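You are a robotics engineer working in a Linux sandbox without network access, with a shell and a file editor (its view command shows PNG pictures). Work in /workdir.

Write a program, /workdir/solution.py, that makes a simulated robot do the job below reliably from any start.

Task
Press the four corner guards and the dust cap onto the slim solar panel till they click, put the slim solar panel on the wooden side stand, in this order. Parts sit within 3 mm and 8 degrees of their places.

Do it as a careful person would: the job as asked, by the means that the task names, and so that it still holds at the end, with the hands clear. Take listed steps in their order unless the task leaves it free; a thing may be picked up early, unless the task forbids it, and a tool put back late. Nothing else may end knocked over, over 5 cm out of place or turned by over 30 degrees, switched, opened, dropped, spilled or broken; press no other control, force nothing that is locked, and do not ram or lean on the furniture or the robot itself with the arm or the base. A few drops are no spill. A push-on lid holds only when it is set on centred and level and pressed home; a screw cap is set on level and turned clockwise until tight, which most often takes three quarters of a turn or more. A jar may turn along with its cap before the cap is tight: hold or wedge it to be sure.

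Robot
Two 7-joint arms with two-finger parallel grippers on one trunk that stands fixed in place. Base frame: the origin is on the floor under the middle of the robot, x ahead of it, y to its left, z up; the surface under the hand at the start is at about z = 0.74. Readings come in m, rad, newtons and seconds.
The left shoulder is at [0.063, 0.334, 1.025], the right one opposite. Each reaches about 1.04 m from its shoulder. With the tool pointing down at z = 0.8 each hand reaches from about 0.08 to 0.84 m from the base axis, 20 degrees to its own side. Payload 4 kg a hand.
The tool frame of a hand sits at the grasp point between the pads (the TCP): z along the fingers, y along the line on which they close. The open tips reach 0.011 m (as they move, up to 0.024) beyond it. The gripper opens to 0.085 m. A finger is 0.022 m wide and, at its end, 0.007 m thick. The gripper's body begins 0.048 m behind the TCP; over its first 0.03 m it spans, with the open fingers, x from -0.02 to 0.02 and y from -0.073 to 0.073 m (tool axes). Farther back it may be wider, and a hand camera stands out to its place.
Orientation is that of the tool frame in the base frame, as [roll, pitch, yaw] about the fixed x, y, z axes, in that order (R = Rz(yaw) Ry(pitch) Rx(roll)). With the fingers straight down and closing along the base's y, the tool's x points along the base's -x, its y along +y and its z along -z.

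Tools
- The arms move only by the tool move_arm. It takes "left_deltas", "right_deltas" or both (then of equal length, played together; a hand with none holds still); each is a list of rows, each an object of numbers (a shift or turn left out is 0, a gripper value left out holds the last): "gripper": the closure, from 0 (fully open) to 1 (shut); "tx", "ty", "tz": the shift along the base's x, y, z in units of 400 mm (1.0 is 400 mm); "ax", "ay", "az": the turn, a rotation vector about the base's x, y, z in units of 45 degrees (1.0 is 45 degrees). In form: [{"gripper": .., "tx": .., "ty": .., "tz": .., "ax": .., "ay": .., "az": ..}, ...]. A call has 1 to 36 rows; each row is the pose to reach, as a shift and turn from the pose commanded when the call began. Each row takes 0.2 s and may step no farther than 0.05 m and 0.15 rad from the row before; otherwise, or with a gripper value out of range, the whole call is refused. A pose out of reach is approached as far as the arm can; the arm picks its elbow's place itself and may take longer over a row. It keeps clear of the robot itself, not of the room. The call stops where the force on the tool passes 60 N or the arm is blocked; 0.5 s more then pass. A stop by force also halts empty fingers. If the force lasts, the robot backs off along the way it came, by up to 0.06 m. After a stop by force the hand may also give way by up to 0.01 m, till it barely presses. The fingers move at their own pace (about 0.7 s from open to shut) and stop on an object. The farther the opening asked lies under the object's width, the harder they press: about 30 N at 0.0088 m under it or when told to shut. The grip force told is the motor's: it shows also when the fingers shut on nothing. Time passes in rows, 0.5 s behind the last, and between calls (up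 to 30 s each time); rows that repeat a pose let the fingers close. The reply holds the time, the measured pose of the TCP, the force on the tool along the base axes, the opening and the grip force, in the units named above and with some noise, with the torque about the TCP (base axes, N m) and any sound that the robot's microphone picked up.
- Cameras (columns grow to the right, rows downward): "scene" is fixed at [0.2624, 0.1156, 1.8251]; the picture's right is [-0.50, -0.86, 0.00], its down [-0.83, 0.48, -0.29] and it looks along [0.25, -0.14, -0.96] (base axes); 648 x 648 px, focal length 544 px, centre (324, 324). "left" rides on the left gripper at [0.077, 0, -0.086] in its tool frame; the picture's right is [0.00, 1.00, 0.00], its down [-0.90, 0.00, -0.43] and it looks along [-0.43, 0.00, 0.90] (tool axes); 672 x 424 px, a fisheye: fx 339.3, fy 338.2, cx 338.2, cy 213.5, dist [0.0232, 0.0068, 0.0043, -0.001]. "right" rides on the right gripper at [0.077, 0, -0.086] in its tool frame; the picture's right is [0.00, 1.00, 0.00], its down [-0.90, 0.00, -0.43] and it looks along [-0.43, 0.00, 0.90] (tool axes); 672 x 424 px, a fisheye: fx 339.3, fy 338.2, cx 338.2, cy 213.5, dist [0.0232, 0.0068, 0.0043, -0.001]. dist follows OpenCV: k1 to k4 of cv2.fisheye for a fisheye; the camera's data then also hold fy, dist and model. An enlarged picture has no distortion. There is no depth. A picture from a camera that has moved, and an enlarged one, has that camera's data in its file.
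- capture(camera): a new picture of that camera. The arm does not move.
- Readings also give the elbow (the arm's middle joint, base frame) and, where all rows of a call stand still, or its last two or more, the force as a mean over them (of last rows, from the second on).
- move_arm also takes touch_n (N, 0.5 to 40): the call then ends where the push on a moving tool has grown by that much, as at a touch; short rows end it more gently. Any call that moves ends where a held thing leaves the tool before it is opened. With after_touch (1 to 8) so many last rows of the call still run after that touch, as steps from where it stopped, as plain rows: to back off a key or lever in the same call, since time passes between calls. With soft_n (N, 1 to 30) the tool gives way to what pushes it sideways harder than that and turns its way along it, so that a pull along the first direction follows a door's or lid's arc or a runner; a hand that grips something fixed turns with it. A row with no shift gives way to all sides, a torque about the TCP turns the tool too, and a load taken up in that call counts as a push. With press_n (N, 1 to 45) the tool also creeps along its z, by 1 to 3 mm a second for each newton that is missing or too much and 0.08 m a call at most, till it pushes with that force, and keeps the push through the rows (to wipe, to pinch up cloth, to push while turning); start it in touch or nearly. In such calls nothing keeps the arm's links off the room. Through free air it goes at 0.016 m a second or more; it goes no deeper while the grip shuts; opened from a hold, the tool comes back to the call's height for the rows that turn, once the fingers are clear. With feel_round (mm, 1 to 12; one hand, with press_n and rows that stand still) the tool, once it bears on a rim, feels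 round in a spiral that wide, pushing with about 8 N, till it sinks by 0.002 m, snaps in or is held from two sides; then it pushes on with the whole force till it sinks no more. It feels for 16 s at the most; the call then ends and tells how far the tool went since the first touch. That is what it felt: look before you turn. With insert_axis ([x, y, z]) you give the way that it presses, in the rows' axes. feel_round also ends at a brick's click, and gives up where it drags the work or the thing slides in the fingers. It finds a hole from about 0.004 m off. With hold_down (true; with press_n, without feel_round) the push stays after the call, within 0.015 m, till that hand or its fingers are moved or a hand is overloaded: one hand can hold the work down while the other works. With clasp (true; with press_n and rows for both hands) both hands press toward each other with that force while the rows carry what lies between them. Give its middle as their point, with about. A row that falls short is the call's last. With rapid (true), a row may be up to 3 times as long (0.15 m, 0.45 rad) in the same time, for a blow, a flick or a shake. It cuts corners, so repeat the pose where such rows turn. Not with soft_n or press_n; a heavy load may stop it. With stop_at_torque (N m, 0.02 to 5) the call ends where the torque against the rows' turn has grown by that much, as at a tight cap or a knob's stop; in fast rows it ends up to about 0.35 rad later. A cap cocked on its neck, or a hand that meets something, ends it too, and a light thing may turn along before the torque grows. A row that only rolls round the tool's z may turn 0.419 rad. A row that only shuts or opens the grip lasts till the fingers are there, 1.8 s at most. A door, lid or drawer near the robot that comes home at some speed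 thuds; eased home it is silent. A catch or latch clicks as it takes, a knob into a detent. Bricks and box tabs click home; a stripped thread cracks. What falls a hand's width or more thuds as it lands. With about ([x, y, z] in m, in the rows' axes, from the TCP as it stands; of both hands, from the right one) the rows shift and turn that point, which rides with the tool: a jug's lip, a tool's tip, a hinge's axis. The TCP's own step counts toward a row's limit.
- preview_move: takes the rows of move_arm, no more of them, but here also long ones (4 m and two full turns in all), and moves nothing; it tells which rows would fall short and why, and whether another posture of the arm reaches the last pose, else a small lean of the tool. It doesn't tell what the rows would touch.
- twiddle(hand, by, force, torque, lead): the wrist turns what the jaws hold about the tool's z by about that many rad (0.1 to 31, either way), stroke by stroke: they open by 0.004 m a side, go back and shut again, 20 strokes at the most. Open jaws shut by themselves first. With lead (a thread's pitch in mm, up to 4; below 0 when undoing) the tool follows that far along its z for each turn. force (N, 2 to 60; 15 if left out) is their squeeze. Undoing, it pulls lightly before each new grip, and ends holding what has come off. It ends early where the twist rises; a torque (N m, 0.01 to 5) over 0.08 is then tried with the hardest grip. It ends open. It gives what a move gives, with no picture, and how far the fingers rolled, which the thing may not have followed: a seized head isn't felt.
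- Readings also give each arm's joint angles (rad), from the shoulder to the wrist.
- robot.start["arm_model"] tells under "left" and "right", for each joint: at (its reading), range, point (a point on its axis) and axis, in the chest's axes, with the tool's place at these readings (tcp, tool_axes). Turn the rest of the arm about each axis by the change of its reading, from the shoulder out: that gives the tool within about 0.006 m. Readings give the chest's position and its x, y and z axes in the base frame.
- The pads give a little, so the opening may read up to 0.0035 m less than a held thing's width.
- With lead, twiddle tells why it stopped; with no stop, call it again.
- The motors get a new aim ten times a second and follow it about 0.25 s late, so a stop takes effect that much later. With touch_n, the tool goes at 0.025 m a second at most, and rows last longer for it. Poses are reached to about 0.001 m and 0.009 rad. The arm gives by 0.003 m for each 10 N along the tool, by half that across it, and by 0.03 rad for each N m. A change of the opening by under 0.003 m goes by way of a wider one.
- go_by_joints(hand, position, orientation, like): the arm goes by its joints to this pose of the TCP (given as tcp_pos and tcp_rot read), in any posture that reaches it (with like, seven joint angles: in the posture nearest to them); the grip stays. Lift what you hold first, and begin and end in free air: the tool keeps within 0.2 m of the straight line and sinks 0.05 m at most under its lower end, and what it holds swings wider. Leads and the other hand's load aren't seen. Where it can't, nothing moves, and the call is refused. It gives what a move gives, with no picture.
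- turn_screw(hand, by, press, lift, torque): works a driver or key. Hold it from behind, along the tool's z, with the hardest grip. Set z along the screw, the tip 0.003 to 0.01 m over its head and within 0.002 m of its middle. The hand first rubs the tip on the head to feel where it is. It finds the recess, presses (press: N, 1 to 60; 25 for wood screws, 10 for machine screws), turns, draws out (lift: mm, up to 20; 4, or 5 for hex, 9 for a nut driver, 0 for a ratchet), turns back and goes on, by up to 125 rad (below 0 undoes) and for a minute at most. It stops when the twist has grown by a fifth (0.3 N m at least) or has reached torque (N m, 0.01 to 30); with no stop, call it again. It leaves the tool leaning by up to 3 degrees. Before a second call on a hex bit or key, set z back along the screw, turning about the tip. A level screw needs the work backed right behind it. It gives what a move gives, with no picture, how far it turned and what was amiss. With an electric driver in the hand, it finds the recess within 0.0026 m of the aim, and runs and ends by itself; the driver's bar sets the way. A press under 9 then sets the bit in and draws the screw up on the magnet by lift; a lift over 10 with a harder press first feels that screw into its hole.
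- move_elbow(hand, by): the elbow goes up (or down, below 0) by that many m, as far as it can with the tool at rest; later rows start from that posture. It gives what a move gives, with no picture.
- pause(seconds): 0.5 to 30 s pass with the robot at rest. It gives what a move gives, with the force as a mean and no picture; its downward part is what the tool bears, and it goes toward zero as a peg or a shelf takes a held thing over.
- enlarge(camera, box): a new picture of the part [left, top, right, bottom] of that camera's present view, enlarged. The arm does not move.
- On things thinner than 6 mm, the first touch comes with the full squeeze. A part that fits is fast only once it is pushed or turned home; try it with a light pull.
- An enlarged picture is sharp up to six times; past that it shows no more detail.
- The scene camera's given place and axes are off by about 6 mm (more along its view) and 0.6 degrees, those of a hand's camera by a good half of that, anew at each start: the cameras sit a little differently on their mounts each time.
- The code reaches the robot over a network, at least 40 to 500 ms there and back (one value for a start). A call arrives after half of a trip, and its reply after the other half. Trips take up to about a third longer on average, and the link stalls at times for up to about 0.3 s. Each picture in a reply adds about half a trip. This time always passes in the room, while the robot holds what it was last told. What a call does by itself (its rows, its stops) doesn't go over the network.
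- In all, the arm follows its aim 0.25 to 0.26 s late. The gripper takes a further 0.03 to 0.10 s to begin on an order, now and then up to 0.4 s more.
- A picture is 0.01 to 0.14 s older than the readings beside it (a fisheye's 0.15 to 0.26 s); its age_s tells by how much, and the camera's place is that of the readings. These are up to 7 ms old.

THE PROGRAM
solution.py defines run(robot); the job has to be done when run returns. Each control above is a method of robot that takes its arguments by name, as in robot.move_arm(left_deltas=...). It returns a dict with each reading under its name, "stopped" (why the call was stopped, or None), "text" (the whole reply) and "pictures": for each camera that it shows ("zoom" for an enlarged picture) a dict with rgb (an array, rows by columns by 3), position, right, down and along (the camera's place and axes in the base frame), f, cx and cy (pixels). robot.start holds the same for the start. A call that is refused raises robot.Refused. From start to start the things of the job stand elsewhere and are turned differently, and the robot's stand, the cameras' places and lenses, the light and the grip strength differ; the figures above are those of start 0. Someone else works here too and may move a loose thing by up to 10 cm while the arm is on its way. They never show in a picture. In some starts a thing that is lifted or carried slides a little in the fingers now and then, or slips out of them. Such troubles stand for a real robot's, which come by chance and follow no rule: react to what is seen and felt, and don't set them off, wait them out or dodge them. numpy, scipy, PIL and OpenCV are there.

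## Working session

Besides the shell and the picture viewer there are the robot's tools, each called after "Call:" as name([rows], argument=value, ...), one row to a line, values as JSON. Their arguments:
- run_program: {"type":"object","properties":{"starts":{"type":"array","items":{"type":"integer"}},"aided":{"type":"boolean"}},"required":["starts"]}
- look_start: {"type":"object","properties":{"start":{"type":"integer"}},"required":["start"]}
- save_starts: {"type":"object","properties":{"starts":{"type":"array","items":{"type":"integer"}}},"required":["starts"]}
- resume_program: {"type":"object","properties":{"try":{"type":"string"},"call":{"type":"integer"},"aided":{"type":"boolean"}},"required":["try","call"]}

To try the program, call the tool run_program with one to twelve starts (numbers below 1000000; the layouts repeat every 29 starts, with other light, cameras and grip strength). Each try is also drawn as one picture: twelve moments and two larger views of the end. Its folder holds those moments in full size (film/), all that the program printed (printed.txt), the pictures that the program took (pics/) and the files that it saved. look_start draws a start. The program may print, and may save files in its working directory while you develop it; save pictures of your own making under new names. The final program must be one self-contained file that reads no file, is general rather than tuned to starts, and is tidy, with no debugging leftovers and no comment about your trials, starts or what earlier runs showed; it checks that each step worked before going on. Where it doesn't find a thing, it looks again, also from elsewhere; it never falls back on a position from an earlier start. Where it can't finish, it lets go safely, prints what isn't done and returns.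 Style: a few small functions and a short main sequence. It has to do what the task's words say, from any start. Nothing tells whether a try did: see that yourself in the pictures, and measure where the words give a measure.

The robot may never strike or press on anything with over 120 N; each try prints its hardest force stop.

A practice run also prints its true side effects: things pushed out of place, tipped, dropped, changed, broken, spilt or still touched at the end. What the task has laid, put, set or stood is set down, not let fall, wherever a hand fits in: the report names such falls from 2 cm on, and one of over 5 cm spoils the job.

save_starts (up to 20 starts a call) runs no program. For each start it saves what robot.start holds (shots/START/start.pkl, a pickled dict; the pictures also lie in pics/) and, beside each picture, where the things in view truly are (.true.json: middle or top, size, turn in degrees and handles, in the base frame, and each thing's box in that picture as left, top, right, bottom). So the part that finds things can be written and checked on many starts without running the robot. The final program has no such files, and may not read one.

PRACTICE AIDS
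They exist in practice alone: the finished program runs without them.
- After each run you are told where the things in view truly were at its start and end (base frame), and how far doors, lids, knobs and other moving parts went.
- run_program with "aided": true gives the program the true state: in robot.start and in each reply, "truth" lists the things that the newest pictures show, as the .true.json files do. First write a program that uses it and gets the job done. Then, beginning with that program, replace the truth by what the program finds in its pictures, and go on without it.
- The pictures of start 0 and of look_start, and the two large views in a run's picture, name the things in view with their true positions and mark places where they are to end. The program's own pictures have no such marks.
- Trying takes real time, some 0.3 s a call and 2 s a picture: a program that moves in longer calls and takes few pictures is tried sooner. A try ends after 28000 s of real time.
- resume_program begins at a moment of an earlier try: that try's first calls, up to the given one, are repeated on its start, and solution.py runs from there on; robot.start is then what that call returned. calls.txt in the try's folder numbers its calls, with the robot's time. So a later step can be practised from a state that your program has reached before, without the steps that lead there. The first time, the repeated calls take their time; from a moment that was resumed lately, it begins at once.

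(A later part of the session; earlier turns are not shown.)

```bash
cd /workdir; cat dev/p3_motion.py
```

```text
# ---------------------------------------------------------------- motion

class Arm:
    """One arm with its camera.

    aim is the commanded pose, load the held part and the hand's pose on it, sway a sideways slant of its views.
    """

    def __init__(self, robot, side):
        model = robot.start['arm_model'][side]
        self.robot, self.side, self.sign = robot, side, 1 if side == 'left' else -1
        self.shoulder = np.add(model['point'][1], robot.start['chest position'])
        self.roll_sign = -np.sign(np.dot(model['axis'][6], model['tool_axes'][2]))
        self.read(robot.start)
        self.aim, self.load, self.sway = self.pose, None, 0
        self.lens = robot.start['pictures'][side]
        self.mount = inv(self.pose) @ camera_pose(self.lens)
        self.correction, self.calibrated, self.balance = np.eye(4), False, np.ones(3, np.float32)

    def read(self, reply):
        turn = Rotation.from_euler('xyz', reply[f'{self.side}_tcp_rot']).as_rotvec()
        self.pose = frame(reply[f'{self.side}_tcp_pos'], turn)
        self.push, self.width = reply[f'{self.side}_ft_force'][2], reply[f'{self.side}_gripper_width']
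        self.roll = self.roll_sign * reply[f'{self.side}_joint angles'][6]
        self.clicked = any(sound in reply.get('text', '') for sound in ('snap', 'click'))

    def easy_yaw(self, place):
        """The yaw at which the wrist is in the middle of its range."""
        return np.arctan2(*(place - self.shoulder)[1::-1]) + np.pi

    def roll_at(self, pose):
        return wrap(yaw_and_lean(pose)[0] - self.easy_yaw(pose[:3, 3]))

    def stretch(self, pose):
        return norm(apply(pose, (0, 0, -WRIST)) - self.shoulder)

    def reaches(self, pose):
        return self.stretch(pose) < REACH

    def holds(self, part):
        return -0.005 < self.width - part.width < 0.009

    def path(self, goal, step):
        """Poses along the straight way to a goal, turning the way that the wrist allows."""
        start, end = (np.r_[p[:3, 3], np.hstack(yaw_and_lean(p))] for p in (self.aim, goal))
        start[3] = self.easy_yaw(start[:3]) + self.roll + wrap(self.roll_at(self.aim) - self.roll)
        turn = wrap(end[3] - start[3])
        end[3] = start[3] + turn if abs(turn) < 0.2 else self.easy_yaw(end[:3]) + self.roll_at(goal)
        change = end - start
        count = int(max(norm(change[:3]) / step, (abs(change[3]) + norm(change[4:])) / 0.14)) + 1
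        return [hand_pose(p[:3], p[3], p[4:]) for p in np.linspace(start, end, count + 1)[1:]]

    def move(self, goal, width=None, step=0.04, hold=0, **touch):
        """Goes to a pose. With touch_n, tells whether a touch ended the move."""
        path, way = self.path(goal, step) + [goal] * hold, (goal - self.aim)[:3, 3]
        grip = {} if width is None else {'gripper': float(np.clip(1 - width / 0.085, 0, 1))}
        for poses in (path[i:i + 36] for i in range(0, len(path), 36)):
            steps = [np.r_[(p - self.aim)[:3, 3] / 0.4, turn_of(p @ inv(self.aim)) / (np.pi / 4)] for p in poses]
            rows = [dict(zip(('tx', 'ty', 'tz', 'ax', 'ay', 'az'), s.tolist()), **grip) for s in steps]
            reply = self.robot.move_arm(**{f'{self.side}_deltas': rows}, **touch)
            self.read(reply)
            self.aim = poses[-1]
            if reply['stopped'] and touch:
                self.aim = frame(way * (way @ (self.pose - goal)[:3, 3]) / (way @ way)) @ goal
                return True
            if reply['stopped'] or gap(self.pose, self.aim)[0] > 0.02:
                self.aim = self.pose
                raise Retry(f'the {self.side} arm stopped short: {reply["stopped"]}')
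        return False

    def shift(self, by, **options):
        return self.move(frame(by) @ self.aim, **options)

    def grip(self, width):
        self.move(self.aim, width, hold=1)

    def feel(self):
        """Feels round for the hole under the held part, and pushes it in."""
        self.read(self.robot.move_arm(**{f'{self.side}_deltas': [{'tz': 0}] * 3}, press_n=16, feel_round=3))
        self.aim = self.pose

    def settle(self, goal):
        """Goes to a pose and takes out what is left of the error."""
        if gap(goal, self.pose)[0] > 0.004:
            self.move(goal, step=0.02)
        for _ in range(4):
            distance, angle = gap(goal, self.pose)
            if distance < 0.0007 and angle < 0.01:
                return
            error = 0.6 * turn_of(inv(self.pose) @ goal) * (angle > 0.01)
            self.move(frame(0.6 * (goal - self.pose)[:3, 3]) @ self.aim @ frame(turn=error))
        if gap(goal, self.pose)[0] > 0.003:
            raise Retry(f'the {self.side} hand does not reach its place')

    def lifted(self, pose):
        """The pose, raised if need be so that hand and load pass over everything on the table."""
        part, grasp = self.load or (None, None)
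        low = bottom(pose @ inv(grasp), part.shape) if part else bottom(pose, gripper_shape(0.03))
        return raised(pose, max(0, (OVER_PARTS if part is PANEL else OVER_PANEL) - low))

    def rise(self):
        if self.lifted(self.aim)[2, 3] > self.aim[2, 3] + 0.001:
            self.move(self.lifted(self.aim), step=0.015)

    def passes(self, leaflet, goal):
        """Whether hand and load keep clear of the leaflet on the straight way to a goal."""
        shape = gripper_shape(0.085) + WRIST_SHAPE + (placed(inv(self.load[1]), self.load[0].shape) if self.load else [])
        obstacle = ConvexHull(apply(leaflet, LEAFLET.shape[0]))
        return all(separation(ConvexHull(piece), obstacle) > 0.02
                   for pose in self.path(goal, 0.04) for piece in placed(pose, shape))

    def travel(self, goal, leaflet, width=None):
        """Goes up and across to over the goal, if need be by way of the room in front of the leaflet."""
        self.rise()
        goal = self.lifted(goal)
        for pose in (self.aim, goal):
            if leaflet is not None and not self.passes(leaflet, goal):
                self.move(frame(-leaflet[:3, 0] * max(0, apply(inv(leaflet), pose[:3, 3])[0] + 0.16)) @ pose)
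        self.move(goal, width, hold=2)

    def viewpoint(self, point, yaw, distance, slant=-0.2):
        """The hand's pose from which the camera sees a point at this slant, leaning outward as far as needed."""
        outward = (point - self.shoulder)[:2] / norm((point - self.shoulder)[:2])
        seen = self.mount[:3, 3] + distance * np.array([np.sin(slant), self.sway, np.cos(slant)])
        poses = [hand_pose(point, yaw, a * outward[::-1] * (1, -1)) @ frame(-seen) for a in np.arange(0, 0.7, 0.05)]
        return next(filter(self.reaches, poses), poses[-1])

    def look(self, points=None):
        """An enlarged view of these points, or else a wide one."""
        size = np.array(self.lens['rgb'].shape[1::-1])
        corners = np.r_[0.13 * size[0], 0, 0.87 * size[0], size[1]]
        if points is not None:
            local = apply(inv(self.pose @ self.mount), points)
            matrix = np.array([[self.lens['f'], 0, self.lens['cx']], [0, self.lens['fy'], self.lens['cy']], [0, 0, 1]])
            rays = local[None, :, :2] / np.maximum(local[:, 2:], 0.01)
            pixels = np.clip(cv2.fisheye.distortPoints(rays, matrix, np.array(self.lens['dist']))[0], 0, size)
            corners = np.r_[pixels.min(0), pixels.max(0)]
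        reply = self.robot.enlarge(camera=self.side, box=corners.astype(int).tolist())
        return View(reply['pictures']['zoom'], self)
```

```bash
cd /workdir; cat dev/p4_job.py
```

```text
# ---------------------------------------------------------------- the workplace

class Bench:
    """What is known of the table, and how far the job has come. shunned are hand poses that did not work well."""

    def __init__(self, robot):
        self.arms = [Arm(robot, side) for side in ('left', 'right')]
        self.mounted, self.loose, self.views, self.shunned = [], [], [], []
        self.poses, self.panel = {}, None

    def survey(self, attempt):
        """Finds everything from high above. At each attempt these and the later views are taken from other places."""
        self.views, aside = [], ((0, 0), (-0.05, -0.04), (0.03, 0.06))[attempt % 3]
        for arm in self.arms:
            arm.sway = 2.5 * aside[1]
        for x, y, z, yaw, width in ((0.5, 0.22, 1.15, 0, 0.085), (0.52, 0.3, 1.12, -np.pi / 2, 0.005)):
            for arm in sorted(self.arms, key=lambda a: a.aim[2, 3]):
                self.go(arm, hand_pose((x + aside[0], (y + aside[1]) * arm.sign, z), yaw * arm.sign), width, alone=False)
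            self.views += [arm.look() for arm in self.arms]
        for thing in (STAND, FIXTURE):
            self.poses[thing.name] = find_furniture(self.views, thing, (0.55, 0, SHELF), 0.55)
        x, y = self.poses['fixture'][:2, 3]
        self.poses['leaflet'] = find_furniture(self.views, LEAFLET, (x + 0.33, y, TABLE), 0.36, 0.6)
        self.panel, score = max((find_pattern(self.views, PANEL_PATTERN, (x, y, z + THICKNESS), 0.5)
                                 for z in (TABLE, SHELF)), key=lambda found: found[1])
        if score < 0.45:
            raise Retry('the panel is not in sight')
        hidden = self.fixed_pieces(LEAFLET, STAND)
        self.loose = [(part, place) for part in (GUARD, CAP) for place in find_blobs(self.views, part, (x, y), hidden)]

    def free_seats(self, part):
        return [seat for seat in part.seats if not any(seat is taken for _, taken in self.mounted)]

    def next_part(self):
        return next(filter(self.free_seats, (GUARD, CAP)), None)

    def free_spot(self):
        """A bare place on the mat that both arms reach."""
        middle = np.array([0.45, 0, TABLE])
        points, colours = colour_map(self.views, middle, 0.25, 0.005)
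        bare = np.all([among(colours, 'green'), *(norm(points - place, axis=2) > 0.025 for _, place in self.loose)], 0)
        room = 0.005 * cv2.distanceTransform(bare.astype(np.uint8), cv2.DIST_L2, 3)
        return points.reshape(-1, 3)[np.argmax(np.minimum(room, 0.06) - 0.1 * norm(points - middle, axis=2))]

    def furniture(self, *things):
        return [piece for thing in things for piece in placed(self.poses[thing.name], thing.shape)]

    def fixed_pieces(self, *things):
        """Convex pieces of this furniture and of the mounted parts."""
        return self.furniture(*things) + [p for part, seat in self.mounted for p in placed(self.panel @ seat, part.shape)]

    def pieces(self, *things):
        """The same, and the room round the loose parts."""
        return self.fixed_pieces(*things) + [place + LOOSE_ROOM for _, place in self.loose]

    def easiest(self, options, width, drawback=lambda option: 0):
        """Of (arm, hand poses, ...) the one in reach with most room and least strain, or None."""
        obstacles = [ConvexHull(piece) for piece in self.pieces(LEAFLET, FIXTURE, STAND) + placed(self.panel, PANEL.shape)]
        scales = np.r_[0.012, np.full(len(obstacles) - 1, 0.003)]

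        def cost(option):
            arm, poses = option[:2]
            total = drawback(option) + 0.1 * np.ptp([arm.roll_at(pose) for pose in poses])
            for pose in poses:
                hand = [ConvexHull(piece) for piece in placed(pose, gripper_shape(width) + WRIST_SHAPE)]
                room = np.array([min(separation(piece, other) for piece in hand) for other in obstacles])
                total += 10 * np.exp(-room / scales).sum() + 3 * norm(yaw_and_lean(pose)[1])
                total += (arm.roll_at(pose) / 2.4) ** 8 + (0.33 / arm.stretch(pose)) ** 6
                total += 10 * sum(np.less(gap(pose, other), (0.01, 0.15)).all() for other in self.shunned)
            return total

        return min((o for o in options if all(o[0].reaches(raised(p, 0.04)) for p in o[1])), key=cost, default=None)

    def go(self, arm, pose, width=None, alone=True):
        """Brings a hand over a pose, with the other one out of its way."""
        for other in self.arms:
            if alone and other is not arm:
                self.park(other)
        arm.travel(pose, self.poses.get('leaflet'), width)

    def park(self, arm):
        place = np.array([0.42, 0.45 * arm.sign, 1.08])
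        if norm(arm.aim[:3, 3] - place) > 0.01:
            self.go(arm, hand_pose(place, arm.easy_yaw(place) + np.clip(arm.roll, -2, 2)), alone=False)


# ---------------------------------------------------------------- looking closely

def view_from_side(bench, arm, pose, size, turn=0, distance=0.27, slant=-0.2):
    """A view of the panel or a support; with no turn, its length lies across the picture."""
    place, across = pose[:3, 3], heading(pose) + np.pi / 2
    yaw = arm.easy_yaw(place) + wrap(2 * (across - arm.easy_yaw(place))) / 2 + turn
    bench.go(arm, arm.viewpoint(place, yaw, distance, slant), 0.085)
    return arm.look(apply(pose, box(-size[0], size[0], -size[1], size[1], 0, 0)))


def inspect_panel(bench, arm):
    """Measures where the panel lies, and makes sure that each part that has clicked in is seen in its seat."""
    view = view_from_side(bench, arm, bench.panel, (165, 50))
    bench.panel = resting(find_panel(view, bench.panel), bench.furniture(FIXTURE, STAND))
    bare = among(view.colours(), 'green pale dark blue')
    for part, seat in bench.mounted:
        shown = bare[view.covered(placed(bench.panel @ seat, part.shape), 0)]
        if shown.sum() > 0.7 * len(shown):
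            bench.mounted = [entry for entry in bench.mounted if entry[1] is not seat]
            raise Retry(f'a {part.name} is not in its seat')


def calibrate(bench, arm):
    """Finds how the camera sits on its mount, from three views of the panel on the fixture."""
    views, poses, turn = [], [], np.copysign(np.pi / 2, arm.roll)
    for stance in ((turn, 0.25, -0.6), (0, 0.22, -0.2), (-turn, 0.25, -0.6)):
        views.append(view_from_side(bench, arm, bench.panel, (155, 40), *stance))
        poses.append(find_panel(views[-1], bench.panel))
    arm.correction, bench.panel = camera_correction(views, poses)
    arm.calibrated = True


def sight_part(bench, arm, place, slant, width):
    """A close view of a small part, and its outline there."""
    middle = place + (0, 0, 0.014)
    poses = [arm.viewpoint(middle, arm.easy_yaw(place) + roll, 0.19, slant) for roll in (0, -0.8, 0.8, -1.6, 1.6)]
    choice = bench.easiest([(arm, [pose]) for pose in poses], width)
    bench.go(arm, choice[1][0] if choice else poses[0], width)
    view = arm.look(middle + box(-50, 50, -50, 50, 0, 0))
    return view, outline(view, middle, bench.pieces(STAND))


def locate_part(bench, arm, part, place):
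    """The pose of a small part, if one fits, and the outlines seen: from a second view as well if it is not upright."""
    sights = []
    for slant, width, find, tolerance in ((-0.2, 0.04, find_upright, 0.33), (-0.6, 0.085, find_tumbled, 0.45)):
        sights.append(sight_part(bench, arm, place, slant, width))
        if len(sights[-1][1]) < 30:
            return None, []
        pose, error = find(sights, part)
        if error < tolerance:
            return right_way_round(sights[0][0], pose) if part is CAP else pose, sights
    return None, sights


def locate_panel_end(bench, arm, seat, hand):
    """Measures the panel anew at the end where a seat is, with the hand turned as it will be there."""
    end = bench.panel @ frame((np.copysign(0.1, seat[0, 3]), 0, 0))
    bench.go(arm, arm.viewpoint(end[:3, 3], yaw_and_lean(hand)[0], 0.17))
    view = arm.look(apply(end, box(-70, 70, -40, 40, 0, 0)))
    pose, amiss = fit_panel(view, bench.panel, (20, 20, 0, 0, 0, 3), (4, 2, 1))
    if amiss > 0.45 or gap(pose, bench.panel)[0] > 0.008:
        raise Retry('the panel has moved')
    bench.panel = pose


def check_grasp(bench, arm):
    """Measures how far the small part has slid in the fingers, where its outline is clear enough."""
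    part, grasp = arm.load
    if not arm.holds(part):
        raise Retry(f'the {part.name} is no longer in the fingers')
    middle = apply(arm.pose @ inv(grasp), (0, 0, 0.012))
    view = arm.look(middle + box(-25, 25, -25, 25, -20, 20))
    pixels = outline(view, middle, bench.pieces(STAND))
    if len(pixels) > 30:
        freedom = abs(grasp[:3, :3]) @ (2 if part is GUARD else 0.3, 0.3, 3)
        pose, error = fit_part([(view, pixels)], part, view.tool @ inv(grasp), (*freedom, 0, 0, 0))
        if error < 0.5:
            arm.load = part, inv(pose) @ view.tool


# ---------------------------------------------------------------- handling

def grasp_on(part, yaw, lean, depth):
    """The hand's pose on a part, its fingertips depth beyond the axis. A positive lean raises the camera."""
    tips = (-depth * np.sign(lean), 0, np.dot(part.hold, (1, np.sin(abs(lean)), max(0, -np.cos(lean)))))
    return flat((0, 0, 0), yaw) @ hand_pose(tips, 0) @ frame(turn=(0, lean, 0)) @ frame((0, 0, -tip_reach(part.width)))


def grasps(part, leans=np.arange(0, 0.9, 0.12)):
    yaws = np.linspace(0, 2 * np.pi, part.turns, endpoint=False)
    return [grasp_on(part, yaw, lean, 0.006 * lean) for lean, yaw in product(leans, yaws)]


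def tipped_grasps(part, pose):
    """Grasps that close level and across the axis of a tipped part, as deep as the table and its own body allow."""
    def clear(grasp):
        hand = placed(grasp, gripper_shape(part.width) + WRIST_SHAPE)
        return bottom(pose, hand) > bottom(pose, part.shape) + 0.0015 and all(
            separation(ConvexHull(a), ConvexHull(b)) > 0.001 for a, b in product(hand, part.shape[:-1]))

    all_round = np.linspace(0, 2 * np.pi, part.turns, endpoint=False)
    sides = [np.arctan2(pose[2, 1], pose[2, 0])] if tilt(pose) < 3 else all_round
    rows = ((grasp_on(part, side + np.pi * (lean < 0), lean, depth * MM) for depth in (6, 4, 2, 0, -2))
            for side, lean in product(sides, np.arange(-2.6, 2.7, 0.2)))
    return [grasp for row in rows for grasp in islice(filter(clear, row), 1)]


def most_upright(grasp):
    """The turn that a part so held keeps when it is set down, as the hand can lean only so far."""
    lean = np.arctan2(grasp[2, 0], -grasp[2, 2])
    return frame(turn=grasp[:3, 1] * (np.clip(lean, *LEANS) - lean))


def opening(part):
    return part.width + (0.018 if part is PANEL else 0.012)


def pick(bench, arm, part, pose, grasp):
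    way = (pose @ grasp)[:3, 2] * 0.022
    bench.go(arm, frame(-way) @ pose @ grasp, opening(part))
    arm.settle(frame(-way) @ pose @ grasp)
    if arm.shift(way, step=0.005, touch_n=5):
        bench.shunned.append(pose @ grasp)
        raise Retry(f'the fingers met something on their way to the {part.name}')
    arm.grip(0)
    if not arm.holds(part):
        raise Retry(f'the fingers missed the {part.name}')
    arm.load = part, grasp @ frame((inv(pose @ grasp) @ arm.pose)[:3, 3] * (1, 0, 1))
    arm.rise()


def release(arm):
    arm.load = None
    arm.grip(arm.width + 0.01)
    arm.rise()


def set_down(bench, arm, pose):
    """Lowers the load to a pose till it bears on something, and lets go."""
    goal = pose @ arm.load[1]
    bench.go(arm, goal)
    arm.settle(raised(goal, 0.014))
    arm.shift((0, 0, -0.02), step=0.003, touch_n=5)
    release(arm)


def set_aside(bench, arm):
    """Stands the held small part on a bare place. If it has to stay tipped, its top is kept from facing away."""
    spot, (part, grasp) = bench.free_spot(), arm.load
    stance = raised(most_upright(grasp), -bottom(most_upright(grasp), part.shape))
    poses = [flat(spot, yaw) @ stance for yaw in np.arange(12) * np.pi / 6]
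    plan = bench.easiest([(arm, [pose @ grasp], pose) for pose in poses], opening(part),
                         lambda option: 0.2 * abs(arm.roll_at(option[1][0])) + 6 * max(0, option[2][0, 2]) ** 2)
    if plan is None:
        raise Retry('no bare place is in reach')
    set_down(bench, arm, plan[2])
    bench.loose.append((part, spot))
    if tilt(stance) > TOPPLES:
        bench.shunned += plan[1]


def pull_apart(bench, arm, ends):
    """Takes one end of a cluster of small parts, and draws it away from the other."""
    plan = bench.easiest([(arm, [end @ frame((x, 0, 0)) @ grasp for x in (0, 0.035)], grasp)
                          for end, grasp in product(ends, grasps(CAP))], 0.06, lambda option: 30 * option[2][0, 1] ** 2)
    if plan:
        bench.go(arm, plan[1][0], 0.06)
        if not arm.move(plan[1][0], step=0.005, touch_n=5):
            arm.grip(0)
            arm.move(plan[1][1], step=0.005, touch_n=5)
        if 0.002 < arm.width < 0.05:
            raise Retry('two small parts lay together')
        release(arm)


def press(bench, arm, seat):
    """Slides the held part up to its seat and pushes it down; tells whether it clicked."""
    arm.move(raised(bench.panel @ seat @ arm.load[1], 0.026), step=0.02, hold=2)
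    check_grasp(bench, arm)
    part, grasp = arm.load
    home = bench.panel @ seat @ grasp
    arm.settle(frame((bench.panel @ seat)[:3, :3] @ part.lead) @ raised(home, 0.015))
    arm.shift((0, 0, -0.004))
    arm.settle(raised(home, 0.011))
    for _ in range(15):
        if arm.clicked:
            break
        if arm.push > (4.5 if arm.pose[2, 3] > home[2, 3] + 0.005 else 18):
            arm.feel()
            break
        arm.shift((0, 0, -0.0015))
    if arm.clicked:
        arm.shift((0, 0, -0.002))
        return True
    arm.rise()
    return False


def let_go(bench):
    """Puts down what the hands still hold, and takes them clear."""
    for arm in bench.arms:
        part = arm.load[0] if arm.load and arm.holds(arm.load[0]) else None
        if part is PANEL:
            arm.shift((0, 0, -0.06), step=0.003, touch_n=5)
        elif part:
            set_aside(bench, arm)
        release(arm)


# ---------------------------------------------------------------- the steps of the job

def plan_carry(bench, arms, support):
    goals = [raised(support, THICKNESS) @ flat((0, 0, 0), yaw) for yaw in (0, np.pi)]
    plan = bench.easiest([(arm, [bench.panel @ grasp, goal @ grasp], grasp, goal)
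                          for arm, grasp, goal in product(arms, grasps(PANEL), goals)], opening(PANEL))
    if plan is None:
        raise Retry('the panel is out of reach')
    return plan


def bring_panel(bench, thing):
    """Lays the panel in the middle of the fixture or the stand, unless it is seen to lie there."""
    support = bench.poses[thing.name]
    arm = plan_carry(bench, bench.arms, support)[0]
    for _ in range(4):
        support = find_furniture([view_from_side(bench, arm, support, (230, 110))], thing, support[:3, 3], 0.11)
        bench.poses[thing.name] = support
        inspect_panel(bench, arm)
        ends = apply(inv(raised(support, THICKNESS)) @ bench.panel, [(-0.13, 0, 0), (0.13, 0, 0)])
        if (abs(abs(ends) - (0.13, 0, 0)) < (0.007, 0.009, 0.003)).all():
            return
        _, _, grasp, goal = plan_carry(bench, [arm], support)
        pick(bench, arm, PANEL, bench.panel, grasp)
        set_down(bench, arm, goal)
        bench.panel = goal
    raise Retry(f'the panel does not come to rest on the {thing.name}')


def stand_anew(bench, part, pose):
    """Stands a small part that has tipped over, or is hard to reach, where either hand can take it."""
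    part = UPTURNED_GUARD if part is GUARD and tilt(pose) > 3 else part
    ways = grasps(part) if tilt(pose) < 0.1 else tipped_grasps(part, pose)
    options = [(arm, [pose @ grasp], grasp, tilt(most_upright(grasp))) for arm, grasp in product(bench.arms, ways)]
    plan = bench.easiest(options, opening(part), lambda option: 6 * option[3] + 2 * (option[3] > TOPPLES))
    if plan is None:
        raise Retry(f'the {part.name} is out of reach')
    pick(bench, plan[0], part, pose, plan[2])
    set_aside(bench, plan[0])


def choose_job(bench, part):
    """The leftmost loose part's place, the arm for it, and the leftmost seat in that arm's reach, if any."""
    places = [place for kind, place in bench.loose if kind.name == part.name]
    if not places:
        raise Retry(f'no loose {part.name} is in sight')
    place = max(places, key=lambda p: p[1])
    arms = sorted(bench.arms, key=lambda arm: norm(arm.shoulder - place))
    for seat, arm in product(sorted(bench.free_seats(part), key=lambda s: -(bench.panel @ s)[1, 3]), arms):
        if all(arm.reaches(raised(p @ grasps(part)[0], 0.05)) for p in (frame(place), bench.panel @ seat)):
            return place, arm, seat
    return place, arms[0], None


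def mount_next(bench, part):
    """Presses one loose part into a free seat, or else stands it where that can be done."""
    place, arm, seat = choose_job(bench, part)
    bench.loose = [entry for entry in bench.loose if entry[1] is not place]
    pose, sights = locate_part(bench, arm, part, place)
    if not sights:
        return
    if pose is None:
        return pull_apart(bench, arm, ends_of(*sights[0]))
    plan = seat is not None and tilt(pose) < 0.1 and bench.easiest(
        [(arm, [pose @ grasp, bench.panel @ seat @ flat((0, 0, 0), yaw) @ grasp], grasp, yaw)
         for grasp in grasps(part, [0]) for yaw in ([0] if part is GUARD else np.arange(4) * np.pi / 2)], opening(part))
    if not plan:
        return stand_anew(bench, part, pose)
    _, (_, hand), grasp, yaw = plan
    pick(bench, arm, part, pose, grasp)
    for _ in range(3):
        locate_panel_end(bench, arm, seat, hand)
        if press(bench, arm, seat @ flat((0, 0, 0), yaw)):
            bench.mounted.append((part, seat))
            return release(arm)
    raise Retry(f'the {part.name} does not click in')


def assemble(bench):
    """Lays the panel on the fixture and presses on the guards, then the cap."""
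    bring_panel(bench, FIXTURE)
    for arm in sorted(bench.arms, key=lambda a: a.aim[2, 3]):
        if not arm.calibrated:
            calibrate(bench, arm)
    for _ in range(ATTEMPTS):
        mount_next(bench, bench.next_part())
        if not bench.next_part():
            return
    raise Retry('the parts do not all go on')


def run(robot):
    bench = Bench(robot)
    for attempt in range(ATTEMPTS):
        try:
            let_go(bench)
            bench.survey(attempt)
            if bench.next_part():
                assemble(bench)
            bring_panel(bench, STAND)
            print('Done: all five parts have clicked in, and the panel lies on the stand.')
            break
        except (Retry, robot.Refused) as trouble:
            print(f'Looking again: {trouble}.')
    else:
        print(f'Not done: {len(bench.free_seats(GUARD))} corner guards and {len(bench.free_seats(CAP))} dust caps',
              'are still to be pressed on, and the panel is not seen to lie on the stand.')
    with suppress(Retry, robot.Refused):
        let_go(bench)
        for arm in bench.arms:
            bench.park(arm)
```

```bash
cd /workdir; cat dev/p2_vision.py; cat dev/wrap.py; cat dev/sub.py
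```

```text
# ---------------------------------------------------------------- vision

COLOURS = 'unseen green pale dark blue wood orange red'.split()
MAT = np.array([130, 165, 140], np.float32)


def camera_pose(picture):
    axes = np.array([picture[key] for key in ('right', 'down', 'along')]).T
    return frame(picture['position'], Rotation.from_matrix(axes).as_rotvec())


def excess(rgb, a, b):
    return (rgb[..., a] - rgb[..., b]) / (rgb[..., a] + rgb[..., b] + 20)


class View:
    """An enlarged picture of a hand camera, balanced on the green mat."""

    def __init__(self, picture, arm):
        self.f, self.centre = picture['f'], np.array([picture['cx'], picture['cy']]) - 0.5
        self.given = camera_pose(picture)
        self.pose = self.given @ arm.correction
        self.tool = self.given @ inv(arm.mount)
        self.gripper = placed(self.tool, gripper_shape(arm.width))
        rgb = picture['rgb'].astype(np.float32)
        mat = (excess(rgb, 1, 0) > 0.04) & (excess(rgb, 1, 2) > 0.02) & (rgb[..., 1] > 70)
        if mat.mean() > 0.15:
            arm.balance = MAT / np.median(rgb[mat], axis=0)
        self.rgb = rgb * arm.balance

    def project(self, points, pose=None):
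        local = apply(inv(self.pose if pose is None else pose), points)
        return local[..., :2] / np.maximum(local[..., 2:], 0.001) * self.f + self.centre

    def ray(self, pixel):
        way = self.pose[:3, :3] @ (*(pixel - self.centre) / self.f, 1)
        return way / norm(way)

    def pixel_size(self, points):
        return (points - self.pose[:3, 3]) @ self.pose[:3, 2] / self.f

    def covered(self, pieces, margin):
        """Where these convex pieces fill the picture."""
        mask = np.zeros(self.rgb.shape[:2], np.uint8)
        for piece in pieces:
            hull = cv2.convexHull(np.clip(self.project(piece), -9999, 9999).astype(np.int32))
            cv2.fillConvexPoly(mask, hull, 1)
            cv2.polylines(mask, [hull], True, 1, int(np.clip(2 * margin / self.pixel_size(piece[0]), 1, 99)))
        return mask > 0

    def colours(self, hidden=()):
        """For each pixel its place in COLOURS."""
        rgb = cv2.GaussianBlur(self.rgb, (0, 0), 0.8)
        warm, yellow = excess(rgb, 0, 1), excess(rgb, 1, 2)
        tests = {'unseen': self.covered([*self.gripper, *hidden], 0.004),
                 'red': (warm > 0.16) & (yellow < 0.16),
                 'orange': (warm > 0.17) | (excess(rgb, 0, 2) > 0.3),
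                 'blue': (excess(rgb, 2, 0) > 0.13) & (yellow < -0.05),
                 'green': (warm < -0.06) & (yellow > 0.02) & (rgb[..., 1] > 70),
                 'dark': rgb.max(2) < 95,
                 'wood': yellow > 0.13}
        return np.select(list(tests.values()), [COLOURS.index(c) for c in tests], COLOURS.index('pale')).astype(np.uint8)


def sample(image, pixels, outside, interpolation=cv2.INTER_LINEAR):
    pixels = pixels.astype(np.float32)
    return cv2.remap(image, pixels[..., 0], pixels[..., 1], interpolation, borderValue=outside)


def colour_map(views, centre, radius, cell, hidden=()):
    """The colours in the level plane round centre, each from the nearest camera that sees it."""
    steps = np.arange(-radius, radius, cell)
    points = np.stack(np.meshgrid(steps, steps, [0], indexing='ij'), -1)[:, :, 0] + centre
    colours, nearest = np.zeros(points.shape[:2], np.uint8), np.full(points.shape[:2], np.inf)
    for view in views:
        seen = sample(view.colours(hidden), view.project(points), 0, cv2.INTER_NEAREST)
        distance = np.where(seen > 0, norm(points - view.pose[:3, 3], axis=2), np.inf)
        colours, nearest = np.where(distance < nearest, seen, colours), np.minimum(distance, nearest)
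    return points, colours


def among(colours, names):
    return np.isin(colours, [COLOURS.index(name) for name in names.split()])


def pattern_scores(colours, pattern, yaw, cell):
    steps = np.arange(-int(0.245 / cell), int(0.245 / cell) + 1) * cell / MM
    x, y = np.meshgrid(steps, steps, indexing='ij')
    u, v = x * np.cos(yaw) + y * np.sin(yaw), y * np.cos(yaw) - x * np.sin(yaw)
    scores = 1
    for weight, names, rectangles in pattern:
        inside = np.any([((u - a) * (u - b) <= 0) & ((v - c) * (v - d) <= 0) for a, b, c, d in rectangles], 0)
        kernel = (inside / max(inside.sum(), 1)).astype(np.float32)
        share = cv2.filter2D(among(colours, names).astype(np.float32), -1, kernel, borderType=cv2.BORDER_CONSTANT)
        scores = scores * (0.95 * share + 0.05) ** weight
    return scores


def find_pattern(views, pattern, centre, radius, span=np.pi, yaw=0):
    """The level pose, at the height of centre, where a pattern fits best, and its score from 0 to 1."""
    for cell, step in ((0.005, 0.09), (0.002, 0.02)):
        points, colours = colour_map(views, centre, radius + 0.25, cell)
        allowed = norm(points - centre, axis=2) < radius
        found = []
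        for angle in yaw + np.arange(-span, span, step):
            scores = cv2.blur(pattern_scores(colours, pattern, angle, cell), (3, 3)) * allowed
            found.append((scores.max(), angle, points.reshape(-1, 3)[scores.argmax()]))
        score, yaw, centre = max(found, key=lambda f: f[0])
        radius, span = 0.012, 0.08
    return flat(centre, yaw), score


def find_furniture(views, thing, centre, radius, span=np.pi / 2):
    pose, score = find_pattern(views, thing.pattern, centre, radius, span)
    if score < thing.least_score:
        raise Retry(f'the {thing.name} is not in sight')
    return pose


def find_blobs(views, part, centre, hidden, radius=0.55):
    """The places on the table round centre that show the colour and rough size of a part."""
    cell, size = 0.002, np.ptp(np.vstack(part.shape), axis=0)[0] ** 2
    points, colours = colour_map(views, (*centre, TABLE + 0.014), radius, cell, hidden)
    count, blobs = cv2.connectedComponents(among(colours, 'orange red').astype(np.uint8))
    places = []
    for blob in (blobs == i for i in range(1, count)):
        if 0.25 < blob.sum() * cell ** 2 / size < 4 and among(colours[blob], part.colour).mean() > 0.5:
            place = np.array([*points[blob].mean(0)[:2], TABLE])
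            if norm(place[:2] - centre) < radius and all(norm(place - other) > 0.025 for other in places):
                places.append(place)
    return places


def match_edges(view, pose, reach):
    """Looks across each of the panel's edges for its rise in brightness, up to reach mm off."""
    points, across, steps = PANEL_EDGES
    from_dark_side = ((apply(inv(pose), view.pose[:3, 3]) - points) * across).sum(1) < 0
    points = points + np.outer(steps * from_dark_side, (0, 0, 1))
    at, ahead, aside = (view.project(apply(pose, points + MM * d)) for d in (0, across, np.cross(across, (0, 0, 1))))
    normal = (aside - at)[:, ::-1] * (1, -1) / norm(aside - at, axis=1)[:, None]
    normal *= np.sign(((ahead - at) * normal).sum(1))[:, None]
    size = np.abs(view.pixel_size(apply(pose, points))) / MM
    ramp = np.linspace(-1, 1, 41)
    offsets = ramp * np.maximum(reach / size, 3)[:, None]
    path = at[:, None] + offsets[..., None] * normal[:, None]
    blur = max(0.7, reach / np.median(size) / 12)
    grey = cv2.GaussianBlur(view.rgb[..., 0] ** 2, (0, 0), blur)
    grey[view.covered(view.gripper, 0.001) | (excess(view.rgb, 0, 1) > 0.14)] = np.nan
    rise = np.subtract(*(sample(grey, path + s * blur * normal[:, None], np.nan) for s in (1.5, -1.5)))
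    visible = np.isfinite(rise).all(1)
    rise = np.nan_to_num(rise)
    best = (rise * (1 - 0.4 * ramp ** 2)).argmax(1)[:, None]
    peak = np.take_along_axis(rise, best, 1)
    weight = np.maximum(rise - 0.6 * peak, 0) * (abs(offsets - np.take_along_axis(offsets, best, 1)) < 2.5 * blur) + 1e-9
    pixels = at + normal * np.average(offsets, 1, weight)[:, None]
    found = visible & (peak[:, 0] > 500) & (abs(ramp[best[:, 0]]) < 1)

    def misfit(panel, camera=None):
        return ((view.project(apply(panel, points[found]), camera) - pixels[found]) * normal[found]).sum(1) * size[found]

    return misfit, visible, found


def fit_panel(view, pose, freedom, reaches=(6, 5, 3, 2, 1)):
    """The panel's pose refined on its edges, and the share of its sides or ends that is amiss."""
    for reach in reaches:
        misfit, visible, found = match_edges(view, pose, reach)
        if found.sum() < 25:
            return pose, 1
        (motion,), errors = adjust(lambda m: misfit(pose @ m), freedom, reach / 4)
        pose = pose @ motion
    found[found] = errors < max(0.5, view.pixel_size(pose[:3, 3]) / MM)
    sides_and_ends = abs(PANEL_EDGES[1].T[:2]) > 0.8
    return pose, 1 - min((found & edges).sum() / max((visible & edges).sum(), 10) for edges in sides_and_ends)


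def resting(pose, shelves):
    """The panel's pose, level unless it clearly is not: on the shelves if they bear both halves, else on the table."""
    if abs(pose[2, 0]) < 0.03 and abs(pose[2, 1]) < 0.06:
        pose = flat(pose[:3, 3], heading(pose))
    halves = [ConvexHull(apply(pose, box(0, 143 * s, -29, 29, -99, 99))) for s in (-1, 1)]
    borne = all(any(separation(half, ConvexHull(shelf)) < -0.008 for shelf in shelves) for half in halves)
    low = pose[2, 3] - THICKNESS - 0.14 * abs(pose[2, 0])
    return raised(pose, (SHELF if borne else TABLE + 0.002) - low)


def find_panel(view, near):
    """The panel's pose as this view shows it, whichever way round it lies, on the table or higher."""
    heights = SHELF + THICKNESS + np.array([0, -7, 7, -14, 14, -21, -28, -35]) * MM
    guesses = (find_pattern([view], PANEL_PATTERN, (*near[:2, 3], z), 0.03, 0.2, heading(near) + flip)[0]
               for flip, z in product((0, np.pi), heights))
    pose, amiss = best_of((fit_panel(view, guess, (20, 20, 20, 3, 10, 10)) for guess in guesses), 0.15)
    if amiss > 0.3:
        raise Retry('the panel is not where it was seen')
    return pose


def camera_correction(views, poses):
    """The change to the camera's mount by which all views agree on the panel on the fixture, and the panel's pose."""
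    misfits = [match_edges(view, pose, 1)[0] for view, pose in zip(views, poses)]
    panel = flat((*poses[0][:2, 3], SHELF + THICKNESS), heading(poses[0]))
    (motion, correction), errors = adjust(
        lambda m, c: np.concatenate([misfit(panel @ m, view.given @ c) for view, misfit in zip(views, misfits)]),
        [(500, 500, 0, 0, 0, 500), (50, 50, 50, 5, 5, 5)], 3)
    if np.median(errors) > 0.35:
        raise Retry('the views of the panel disagree')
    return correction, panel @ motion


def outline(view, near, hidden):
    """Pixels on the free border of the orange or red patch nearest to a point."""
    rgb = cv2.GaussianBlur(view.rgb, (0, 0), 1)
    patch = (excess(rgb, 0, 1) > 0.06) & (excess(rgb, 0, 2) > 0.12)
    patch = cv2.morphologyEx(patch.astype(np.uint8), cv2.MORPH_CLOSE, cv2.getStructuringElement(cv2.MORPH_ELLIPSE, (13, 13)))
    borders = [c for c in cv2.findContours(patch, cv2.RETR_EXTERNAL, cv2.CHAIN_APPROX_NONE)[0] if len(c) > 150]
    if not borders:
        return np.empty((0, 2))
    border = max(borders, key=lambda c: cv2.pointPolygonTest(c, tuple(view.project(near)), True))[:, 0]
    inner = (border > 2).all(1) & (border < np.array(patch.shape[::-1]) - 3).all(1)
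    covered = view.covered(view.gripper, 0.001) | view.covered(hidden, 0.003)
    border = border[inner & ~covered[border[:, 1], border[:, 0]]]
    return border[::len(border) // 200 + 1].astype(float)


def outline_misfit(view, shape, pose, pixels):
    """How many mm the pixels lie outside the outline of a shape."""
    distances = []
    for piece in shape:
        corners = view.project(apply(pose, piece))
        hull = corners[cv2.convexHull(corners.astype(np.float32), returnPoints=False)[:, 0]]
        sides = np.roll(hull, -1, 0) - hull
        normals = sides[:, ::-1] * (1, -1) / (norm(sides, axis=1)[:, None] + 1e-9)
        distances.append((pixels @ normals.T - (hull * normals).sum(1)).max(1))
    return (np.min(distances, 0) + 0.5) * view.pixel_size(pose[:3, 3]) / MM


def fit_part(sights, part, pose, freedom):
    """A part's pose refined on its outline in some views, and the mean error in mm."""
    for tolerance in (3, 0.5):
        (motion,), errors = adjust(
            lambda m: np.concatenate([outline_misfit(view, part.shape, pose @ m, pixels) for view, pixels in sights]),
            freedom, tolerance)
        pose = pose @ motion
    return pose, errors.mean()


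def middle_of(sights):
    """Where the rays through the middles of the outlines meet; for one ray, just over the table."""
    weights = [np.eye(3) - np.outer(*[view.ray(pixels.mean(0))] * 2) for view, pixels in sights] + [np.diag((0, 0, 0.001))]
    points = [view.pose[:3, 3] for view, _ in sights] + [(0, 0, TABLE + 0.014)]
    return np.linalg.solve(sum(weights), sum(weight @ point for weight, point in zip(weights, points)))


def ends_of(view, pixels):
    """Level poses on the table under the two ends of a long outline, with x pointing outward."""
    points = np.array([middle_of([(view, pixel[None])]) for pixel in pixels])
    middle = points.mean(0)
    x, y, _ = np.linalg.svd(points - middle)[2][0]
    axes = [flat((*middle[:2], TABLE), np.arctan2(y, x) + turn) for turn in (0, np.pi)]
    return [axis @ frame((apply(inv(axis), points)[:, 0].max() - 0.011, 0, 0)) for axis in axes]


def unlikeness(a, b):
    """How much two sets of pixels differ in their convex form, wherever they lie."""
    ways = circle(1)
    spans = (a @ ways.T).max(0) - (b @ ways.T).max(0)
    return norm(spans - ways @ (2 * ways.T @ spans / len(ways)))


def find_upright(sights, part):
    """The best pose of a part that stands upright on the table, and its error."""
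    place = (*middle_of(sights)[:2], TABLE)
    return best_of((fit_part(sights, part, flat(place, yaw), (20, 20, 0, 0, 0, 90 * (part is GUARD)))
                    for yaw in (np.arange(8) * np.pi / 4 if part is GUARD else [0])))


def find_tumbled(sights, part):
    """The best pose of a part that may lie on any of its sides and at any height, and its error."""
    hull, middle = ConvexHull(np.vstack(part.shape)), middle_of(sights)
    sides = [frame(turn=Rotation.align_vectors([(0, 0, -1)], [normal])[0].as_rotvec())
             for normal in np.unique(hull.equations[:, :3].round(1), axis=0)]
    guesses = [flat(middle, yaw) @ side @ frame(-hull.max_bound * (0, 0, 0.5))
               for side, yaw in product(sides, np.arange(24) * np.pi / 12)]
    guesses.sort(key=lambda pose: sum(unlikeness(view.project(apply(pose, hull.points)), pixels) for view, pixels in sights))
    return best_of((fit_part(sights, part, pose, (20, 20, 20, 90, 90, 90)) for pose in guesses[:200]), 0.25)


def right_way_round(view, pose):
    """The cap's pose, reversed if its dark bore or its ribs show at the end that should be closed and smooth."""
    def roughness(cap):
        point = np.r_[apply(cap, (0, 0, 0.0125))[:2], apply(cap, CAP.shape[0])[:, 2].max() - 0.001]
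        across = np.cross(cap[:3, 2], point - view.pose[:3, 3])
        line = view.project(point + np.outer(np.linspace(-0.007, 0.007, 40), across / norm(across)))
        red = sample(cv2.GaussianBlur(view.rgb[..., 0], (0, 0), 1), line[None], 0) + 1
        return np.abs(np.diff(red)).sum() / red.mean()

    reverse = pose @ frame((0, 0, 0.0158), (np.pi, 0, 0))
    return reverse if roughness(pose) > min(1.8, roughness(reverse) + 0.2) else pose


# ======== development wrapper
import pickle, traceback, time
np.set_printoptions(suppress=True, linewidth=200)
LOG, TRACE, NOW = [], [], [0.0]
def _show(T):
    if T is None: return 'None'
    return f"{(T[:3,3]*1000).round(1)}{np.degrees(Rotation.from_matrix(T[:3,:3]).as_euler('xyz')).round(1)}"
def note(*a, loud=False):
    s = f'{NOW[0]:.0f}s #{CALLS[0]} ' + ' '.join(map(str, a)); TRACE.append(s)
    if loud: print(s)
CALLS = [0]
class Proxy:
    def __init__(s, r): s.r = r; s.start = r.start; s.Refused = r.Refused
    def __getattr__(s, n):
        f = getattr(s.r, n)
        def g(**k):
            CALLS[0] += 1
            r = f(**k)
            NOW[0] = r.get('time_s', NOW[0])
            if n == 'move_arm':
                side = 'left' if 'left_deltas' in k else 'right'
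                extra = [l[:150] for l in r['text'].split('\n') if not any(l.startswith(q) for q in ('left_', 'right_', 'chest', 'time')) and 'joints allow' not in l]
                note('   mv', side[0], len(k[side + '_deltas']), np.round(np.array(r[side + '_tcp_pos']) * 1000, 1), np.degrees(r[side + '_tcp_rot']).round(1), 'F', r[side + '_ft_force'], 'w', r[side + '_gripper_width'], r[side + '_grasp_force'], 'q', np.round(r[side + '_joint angles'], 1).tolist() if len(k[side + '_deltas']) > 5 else '', r['stopped'] or '', extra or '')
            if 'truth' in r and n == 'enlarge': LAST[0] = r['truth']
            return r
        return g
LAST = [None]
_look = Arm.look
def look(self, points=None):
    v = _look(self, points)
    LOG.append(dict(tag=f'{len(LOG)} ' + ' '.join(f.name for f in traceback.extract_stack() if f.name in WATCH)[-22:], pic=dict(rgb=np.clip(v.rgb / self.balance, 0, 255).round().astype(np.uint8), f=v.f, cx=v.centre[0] + .5, cy=v.centre[1] + .5, position=v.given[:3, 3], right=v.given[:3, 0], down=v.given[:3, 1], along=v.given[:3, 2]), side=self.side, pose=self.pose, corr=self.correction, mount=self.mount, w=self.width, load=self.load and (self.load[0].name, self.load[1]), panel=BENCH[0].panel, parts=BENCH[0].pieces(STAND) if BENCH[0].panel is not None else [], truth=LAST[0], balance=self.balance))
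    note('  look', len(LOG) - 1, 'f', round(v.f))
    return v
Arm.look = look
WATCH = 'survey calibrate locate_part locate_panel_end check_grasp bring_panel check_seat'.split()
BENCH = [None]
def _wrap(name, after):
    if name not in globals(): return
    f = globals()[name]
    def g(*a, **k):
        r = f(*a, **k); after(r, *a); return r
    globals()[name] = g
_wrap('find_panel', lambda r, *a: note('find_panel', _show(r)))
_wrap('fit_panel', lambda r, *a: note(' fit_panel', _show(r[0]), round(r[1], 2)))
_wrap('find_pattern', lambda r, *a: len(a) < 6 and note(' pattern', _show(r[0]), round(float(r[1]), 2)))
for n in ('find_upright', 'find_tumbled'): _wrap(n, lambda r, s, p, n=n: note(n, p.name, _show(r[0]), round(r[1], 3), 'tilt', round(np.degrees(tilt(r[0]))), 'low', round(1000 * bottom(r[0], p.shape), 1)))
_wrap('fit_part', lambda r, s, p, q, f: abs(f[2] - 3) < .1 and note(' fit_part', ((inv(s[0][0].tool) @ (r[0] - q))[:3, 3] * 1000).round(1), round(r[1], 3), len(s[0][1])))
_wrap('set_aside', lambda r, b, a: note('set_aside', a.side, _show(a.pose)))
_wrap('pull_apart', lambda r, b, a, e: note('pull_apart', a.side, _show(e[0]), _show(e[1]), loud=True))
_feel = Arm.feel
def feel(self): _feel(self); note('feel', self.clicked, loud=True)
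Arm.feel = feel
_wrap('camera_correction', lambda r, *a: note('correction', _show(r[0]), _show(r[1])))
_wrap('pick', lambda r, b, a, p, pose, g: note('picked', a.side, p.name, _show(pose), 'grasp', _show(g)))
_wrap('press', lambda r, b, a, s: note('press', a.load[0].name, r, loud=not r))
_survey = Bench.survey
def survey(self, *a):
    BENCH[0] = self; _survey(self, *a); note('survey', [(p.name[:3], (q[:2] * 1000).round().tolist()) for p, q in self.loose])
Bench.survey = survey
_print = print
SAID, PATIENCE = [], 4
def print(*a, **k):
    s = ' '.join(map(str, a))
    if not s[:1].isdigit(): s = f'{NOW[0]:.0f}s #{CALLS[0]} pic{len(LOG) - 1} ' + s; TRACE.append('*** ' + s)
    _print(s[:230])
    if 'Looking again' in s and 'held thing' not in s:
        SAID.append(s.split('Looking again')[1][:40])
        if SAID.count(SAID[-1]) >= PATIENCE: raise KeyboardInterrupt
_run = run
def run(robot):
    try: _run(Proxy(robot))
    except KeyboardInterrupt: _print('aborted')
    except Exception: _print(traceback.format_exc()[-900:])
    finally:
        for l in LOG: l['pic']['rgb'] = cv2.imencode('.png', l['pic']['rgb'], [cv2.IMWRITE_PNG_COMPRESSION, 1])[1]
        pickle.dump(LOG, open('log.pkl', 'wb')); open('trace.txt', 'w').write('\n'.join(TRACE) + '\n')
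def sub(f, a, b):
    f = {'1': 'dev/p1_geometry.py', '2': 'dev/p2_vision.py', '3': 'dev/p3_motion.py', '4': 'dev/p4_job.py'}.get(str(f), f)
    s = open(f).read(); assert s.count(a) == 1, (f, a, s.count(a)); open(f, 'w').write(s.replace(a, b))
```

```bash
cd /workdir; ls runs | tail -30; ls shots; head -40 runs/029_start79/trace.txt | cut -c1-220
```

```text
023_start66
023_start67
023_start68
023_start76
024_start66
025_start66
026_start0
026_start2
026_start3
026_start9
027_start0
027_start12
027_start16
027_start2
028_start0
028_start12
028_start17
028_start20
029_start69
029_start70
029_start71
029_start72
029_start73
029_start74
029_start75
029_start78
029_start79
029_start80
029_start81
029_start82
0
1
10
11
12
13
14
15
16
17
18
19
2
20
21
22
23
24
25
26
27
28
3
4
5
6
7
8
9
1s #1    mv l 2 [ 443.6  314.6 1082.2] [-180.     0.1 -179.9] F [0.2, -0.2, -0.8] w 0.0851 0.1 q   
2s #2    mv r 2 [ 529.1 -123.1  998.7] [-180.     0.1  180. ] F [-0.9, 0.6, -0.5] w 0.0853 0.1 q   
4s #3    mv r 7 [ 499.3 -219.8 1149.2] [-180.    0.  180.] F [0.7, 0.0, 0.7] w 0.0853 0.0 q [-0.1, 0.4, -0.6, 1.1, 0.2, 1.7, 2.7]  
6s #4    mv l 6 [ 499.4  219.7 1149. ] [-180.     0.  -179.9] F [-0.7, 0.2, -0.1] w 0.0851 0.0 q [2.7, -0.7, 1.6, 1.1, 0.8, 1.9, 2.3]  
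6s #5   look 0 f 324
6s #6   look 1 f 324
14s #7    mv l 36 [ 520.1  300.4 1120.3] [179.9  -0.1  90.1] F [0.5, -0.3, -0.5] w 0.0057 0.1 q [2.7, -0.4, 2.4, 1.2, 0.3, 1.6, -1.8]  
22s #8    mv r 36 [ 520.5 -299.6 1120.1] [-179.8    0.2  -89.8] F [0.0, -0.2, -0.4] w 0.0044 0.1 q [0.3, 0.4, 0.3, 1.2, -0.1, 1.6, -1.5]  
22s #9   look 2 f 324
22s #10   look 3 f 324
22s #10  pattern [ 565. -248.  764.][  0.   0. -90.] 0.97
22s #10  pattern [602.  97. 764.][  0.    0.  -91.1] 0.98
22s #10  pattern [737.  13. 740.][ 0.   0.  -2.3] 0.94
22s #10  pattern [567.  67. 756.][  0.    0.  175.8] 0.84
22s #10  pattern [562.  75. 780.][  0.    0.  175.8] 0.75
22s #10 survey [('cor', [418.0, -82.0]), ('cor', [508.0, 206.0]), ('cor', [564.0, 324.0]), ('cor', [813.0, 289.0]), ('dus', [440.0, 156.0])]
31s #11    mv l 7 [ 419.8  450.3 1079.6] [179.9   0.1 123.2] F [-0.2, -0.6, -0.1] w 0.0057 0.1 q [2.3, -0.2, 2.6, 1.6, 0.1, 1.4, -1.9]  
34s #12    mv r 14 [578.9  96.7 942.1] [-179.9    0.1   -1.2] F [0.7, 0.3, -0.1] w 0.0855 0.0 q [0.7, 1.0, -0.1, 0.5, 0.1, 1.6, -0.7]  
34s #13   look 4 f 312
34s #13  pattern [612.  99. 764.][  0.    0.  -88.9] 0.85
38s #14    mv r 13 [565.8  44.4 934.2] [-179.9    0.3   85.7] F [0.5, -1.0, -0.4] w 0.0855 0.0 q [0.5, 0.9, -0.3, 0.9, 0.3, 1.4, 0.7]  
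38s #15   look 5 f 488
38s #15  fit_panel [572.1  76.4 776.7][-15.    1.4 175.5] 0.73
38s #15  fit_panel [565.7  73.8 756.2][ -0.8   0.3 175.4] 0.42
38s #15  fit_panel [569.9  77.5 785.7][-15.4  10.9 176.5] 0.71
38s #15  fit_panel [565.7  73.8 756.2][ -0.9   0.3 175.4] 0.42
38s #15  fit_panel [572.8  80.6 798.3][  2.7  11.2 177.6] 0.74
38s #15  fit_panel [565.3  73.5 754.5][  0.1  -0.1 175.3] 0.0
38s #15 find_panel [565.3  73.5 754.5][  0.1  -0.1 175.3]
44s #16    mv r 14 [565.4  73.4 832.6] [-180.     0.3   -4.8] F [-0.3, 0.0, 0.3] w 0.0765 0.1 q [0.7, 1.0, 0.0, 0.9, -0.0, 1.2, -0.7]  
46s #17    mv r 3 [565.3  73.5 785.6] [-180.     0.2   -4.8] F [1.0, -1.3, 0.7] w 0.0765 0.1 q   
47s #18    mv r 5 [565.9  73.6 763.6] [-180.     0.3   -4.8] F [-0.1, -0.6, -0.2] w 0.0765 0.1 q   
49s #19    mv r 2 [566.5  73.9 764.4] [179.8   0.3  -4.8] F [1.2, -1.7, 1.8] w 0.058 32.9 q   
50s #20    mv r 3 [565.7  73.5 801.8] [179.8   0.3  -4.9] F [0.5, 0.0, -2.4] w 0.058 32.5 q   
50s #20 picked right solar panel [565.3  73.5 758. ][  0.    0.  175.3] grasp [-0.   0.   5.5][180.   0. 180.]
54s #21    mv r 14 [612.6  99.9 802.1] [-179.9   -0.1   90.8] F [-0.3, -0.8, -3.5] w 0.058 32.8 q [0.6, 1.2, -0.3, 0.6, 0.3, 1.4, 0.8]  
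55s #22    mv r 1 [612.2  99.7 802.1] [-180.    -0.1   90.8] F [0.2, -0.4, -1.7] w 0.058 32.7 q   
55s #23    mv r 1 [612.  100.  800.8] [-179.9   -0.1   90.8] F [0.1, 0.1, -2.1] w 0.058 32.2 q   
58s #24    mv r 7 [611.8 100.7 784.3] [179.9   0.2  90.9] F [0.3, -0.1, -2.5] w 0.058 32.2 q [0.6, 1.2, -0.3, 0.6, 0.3, 1.3, 0.8] stopped in row 7 (right hand): the force on the tool changed by as much as was asked; the 
59s #25    mv r 2 [610.9 100.3 784.5] [179.9   0.1  90.9] F [0.1, -0.4, -0.1] w 0.0683 0.0 q   
```

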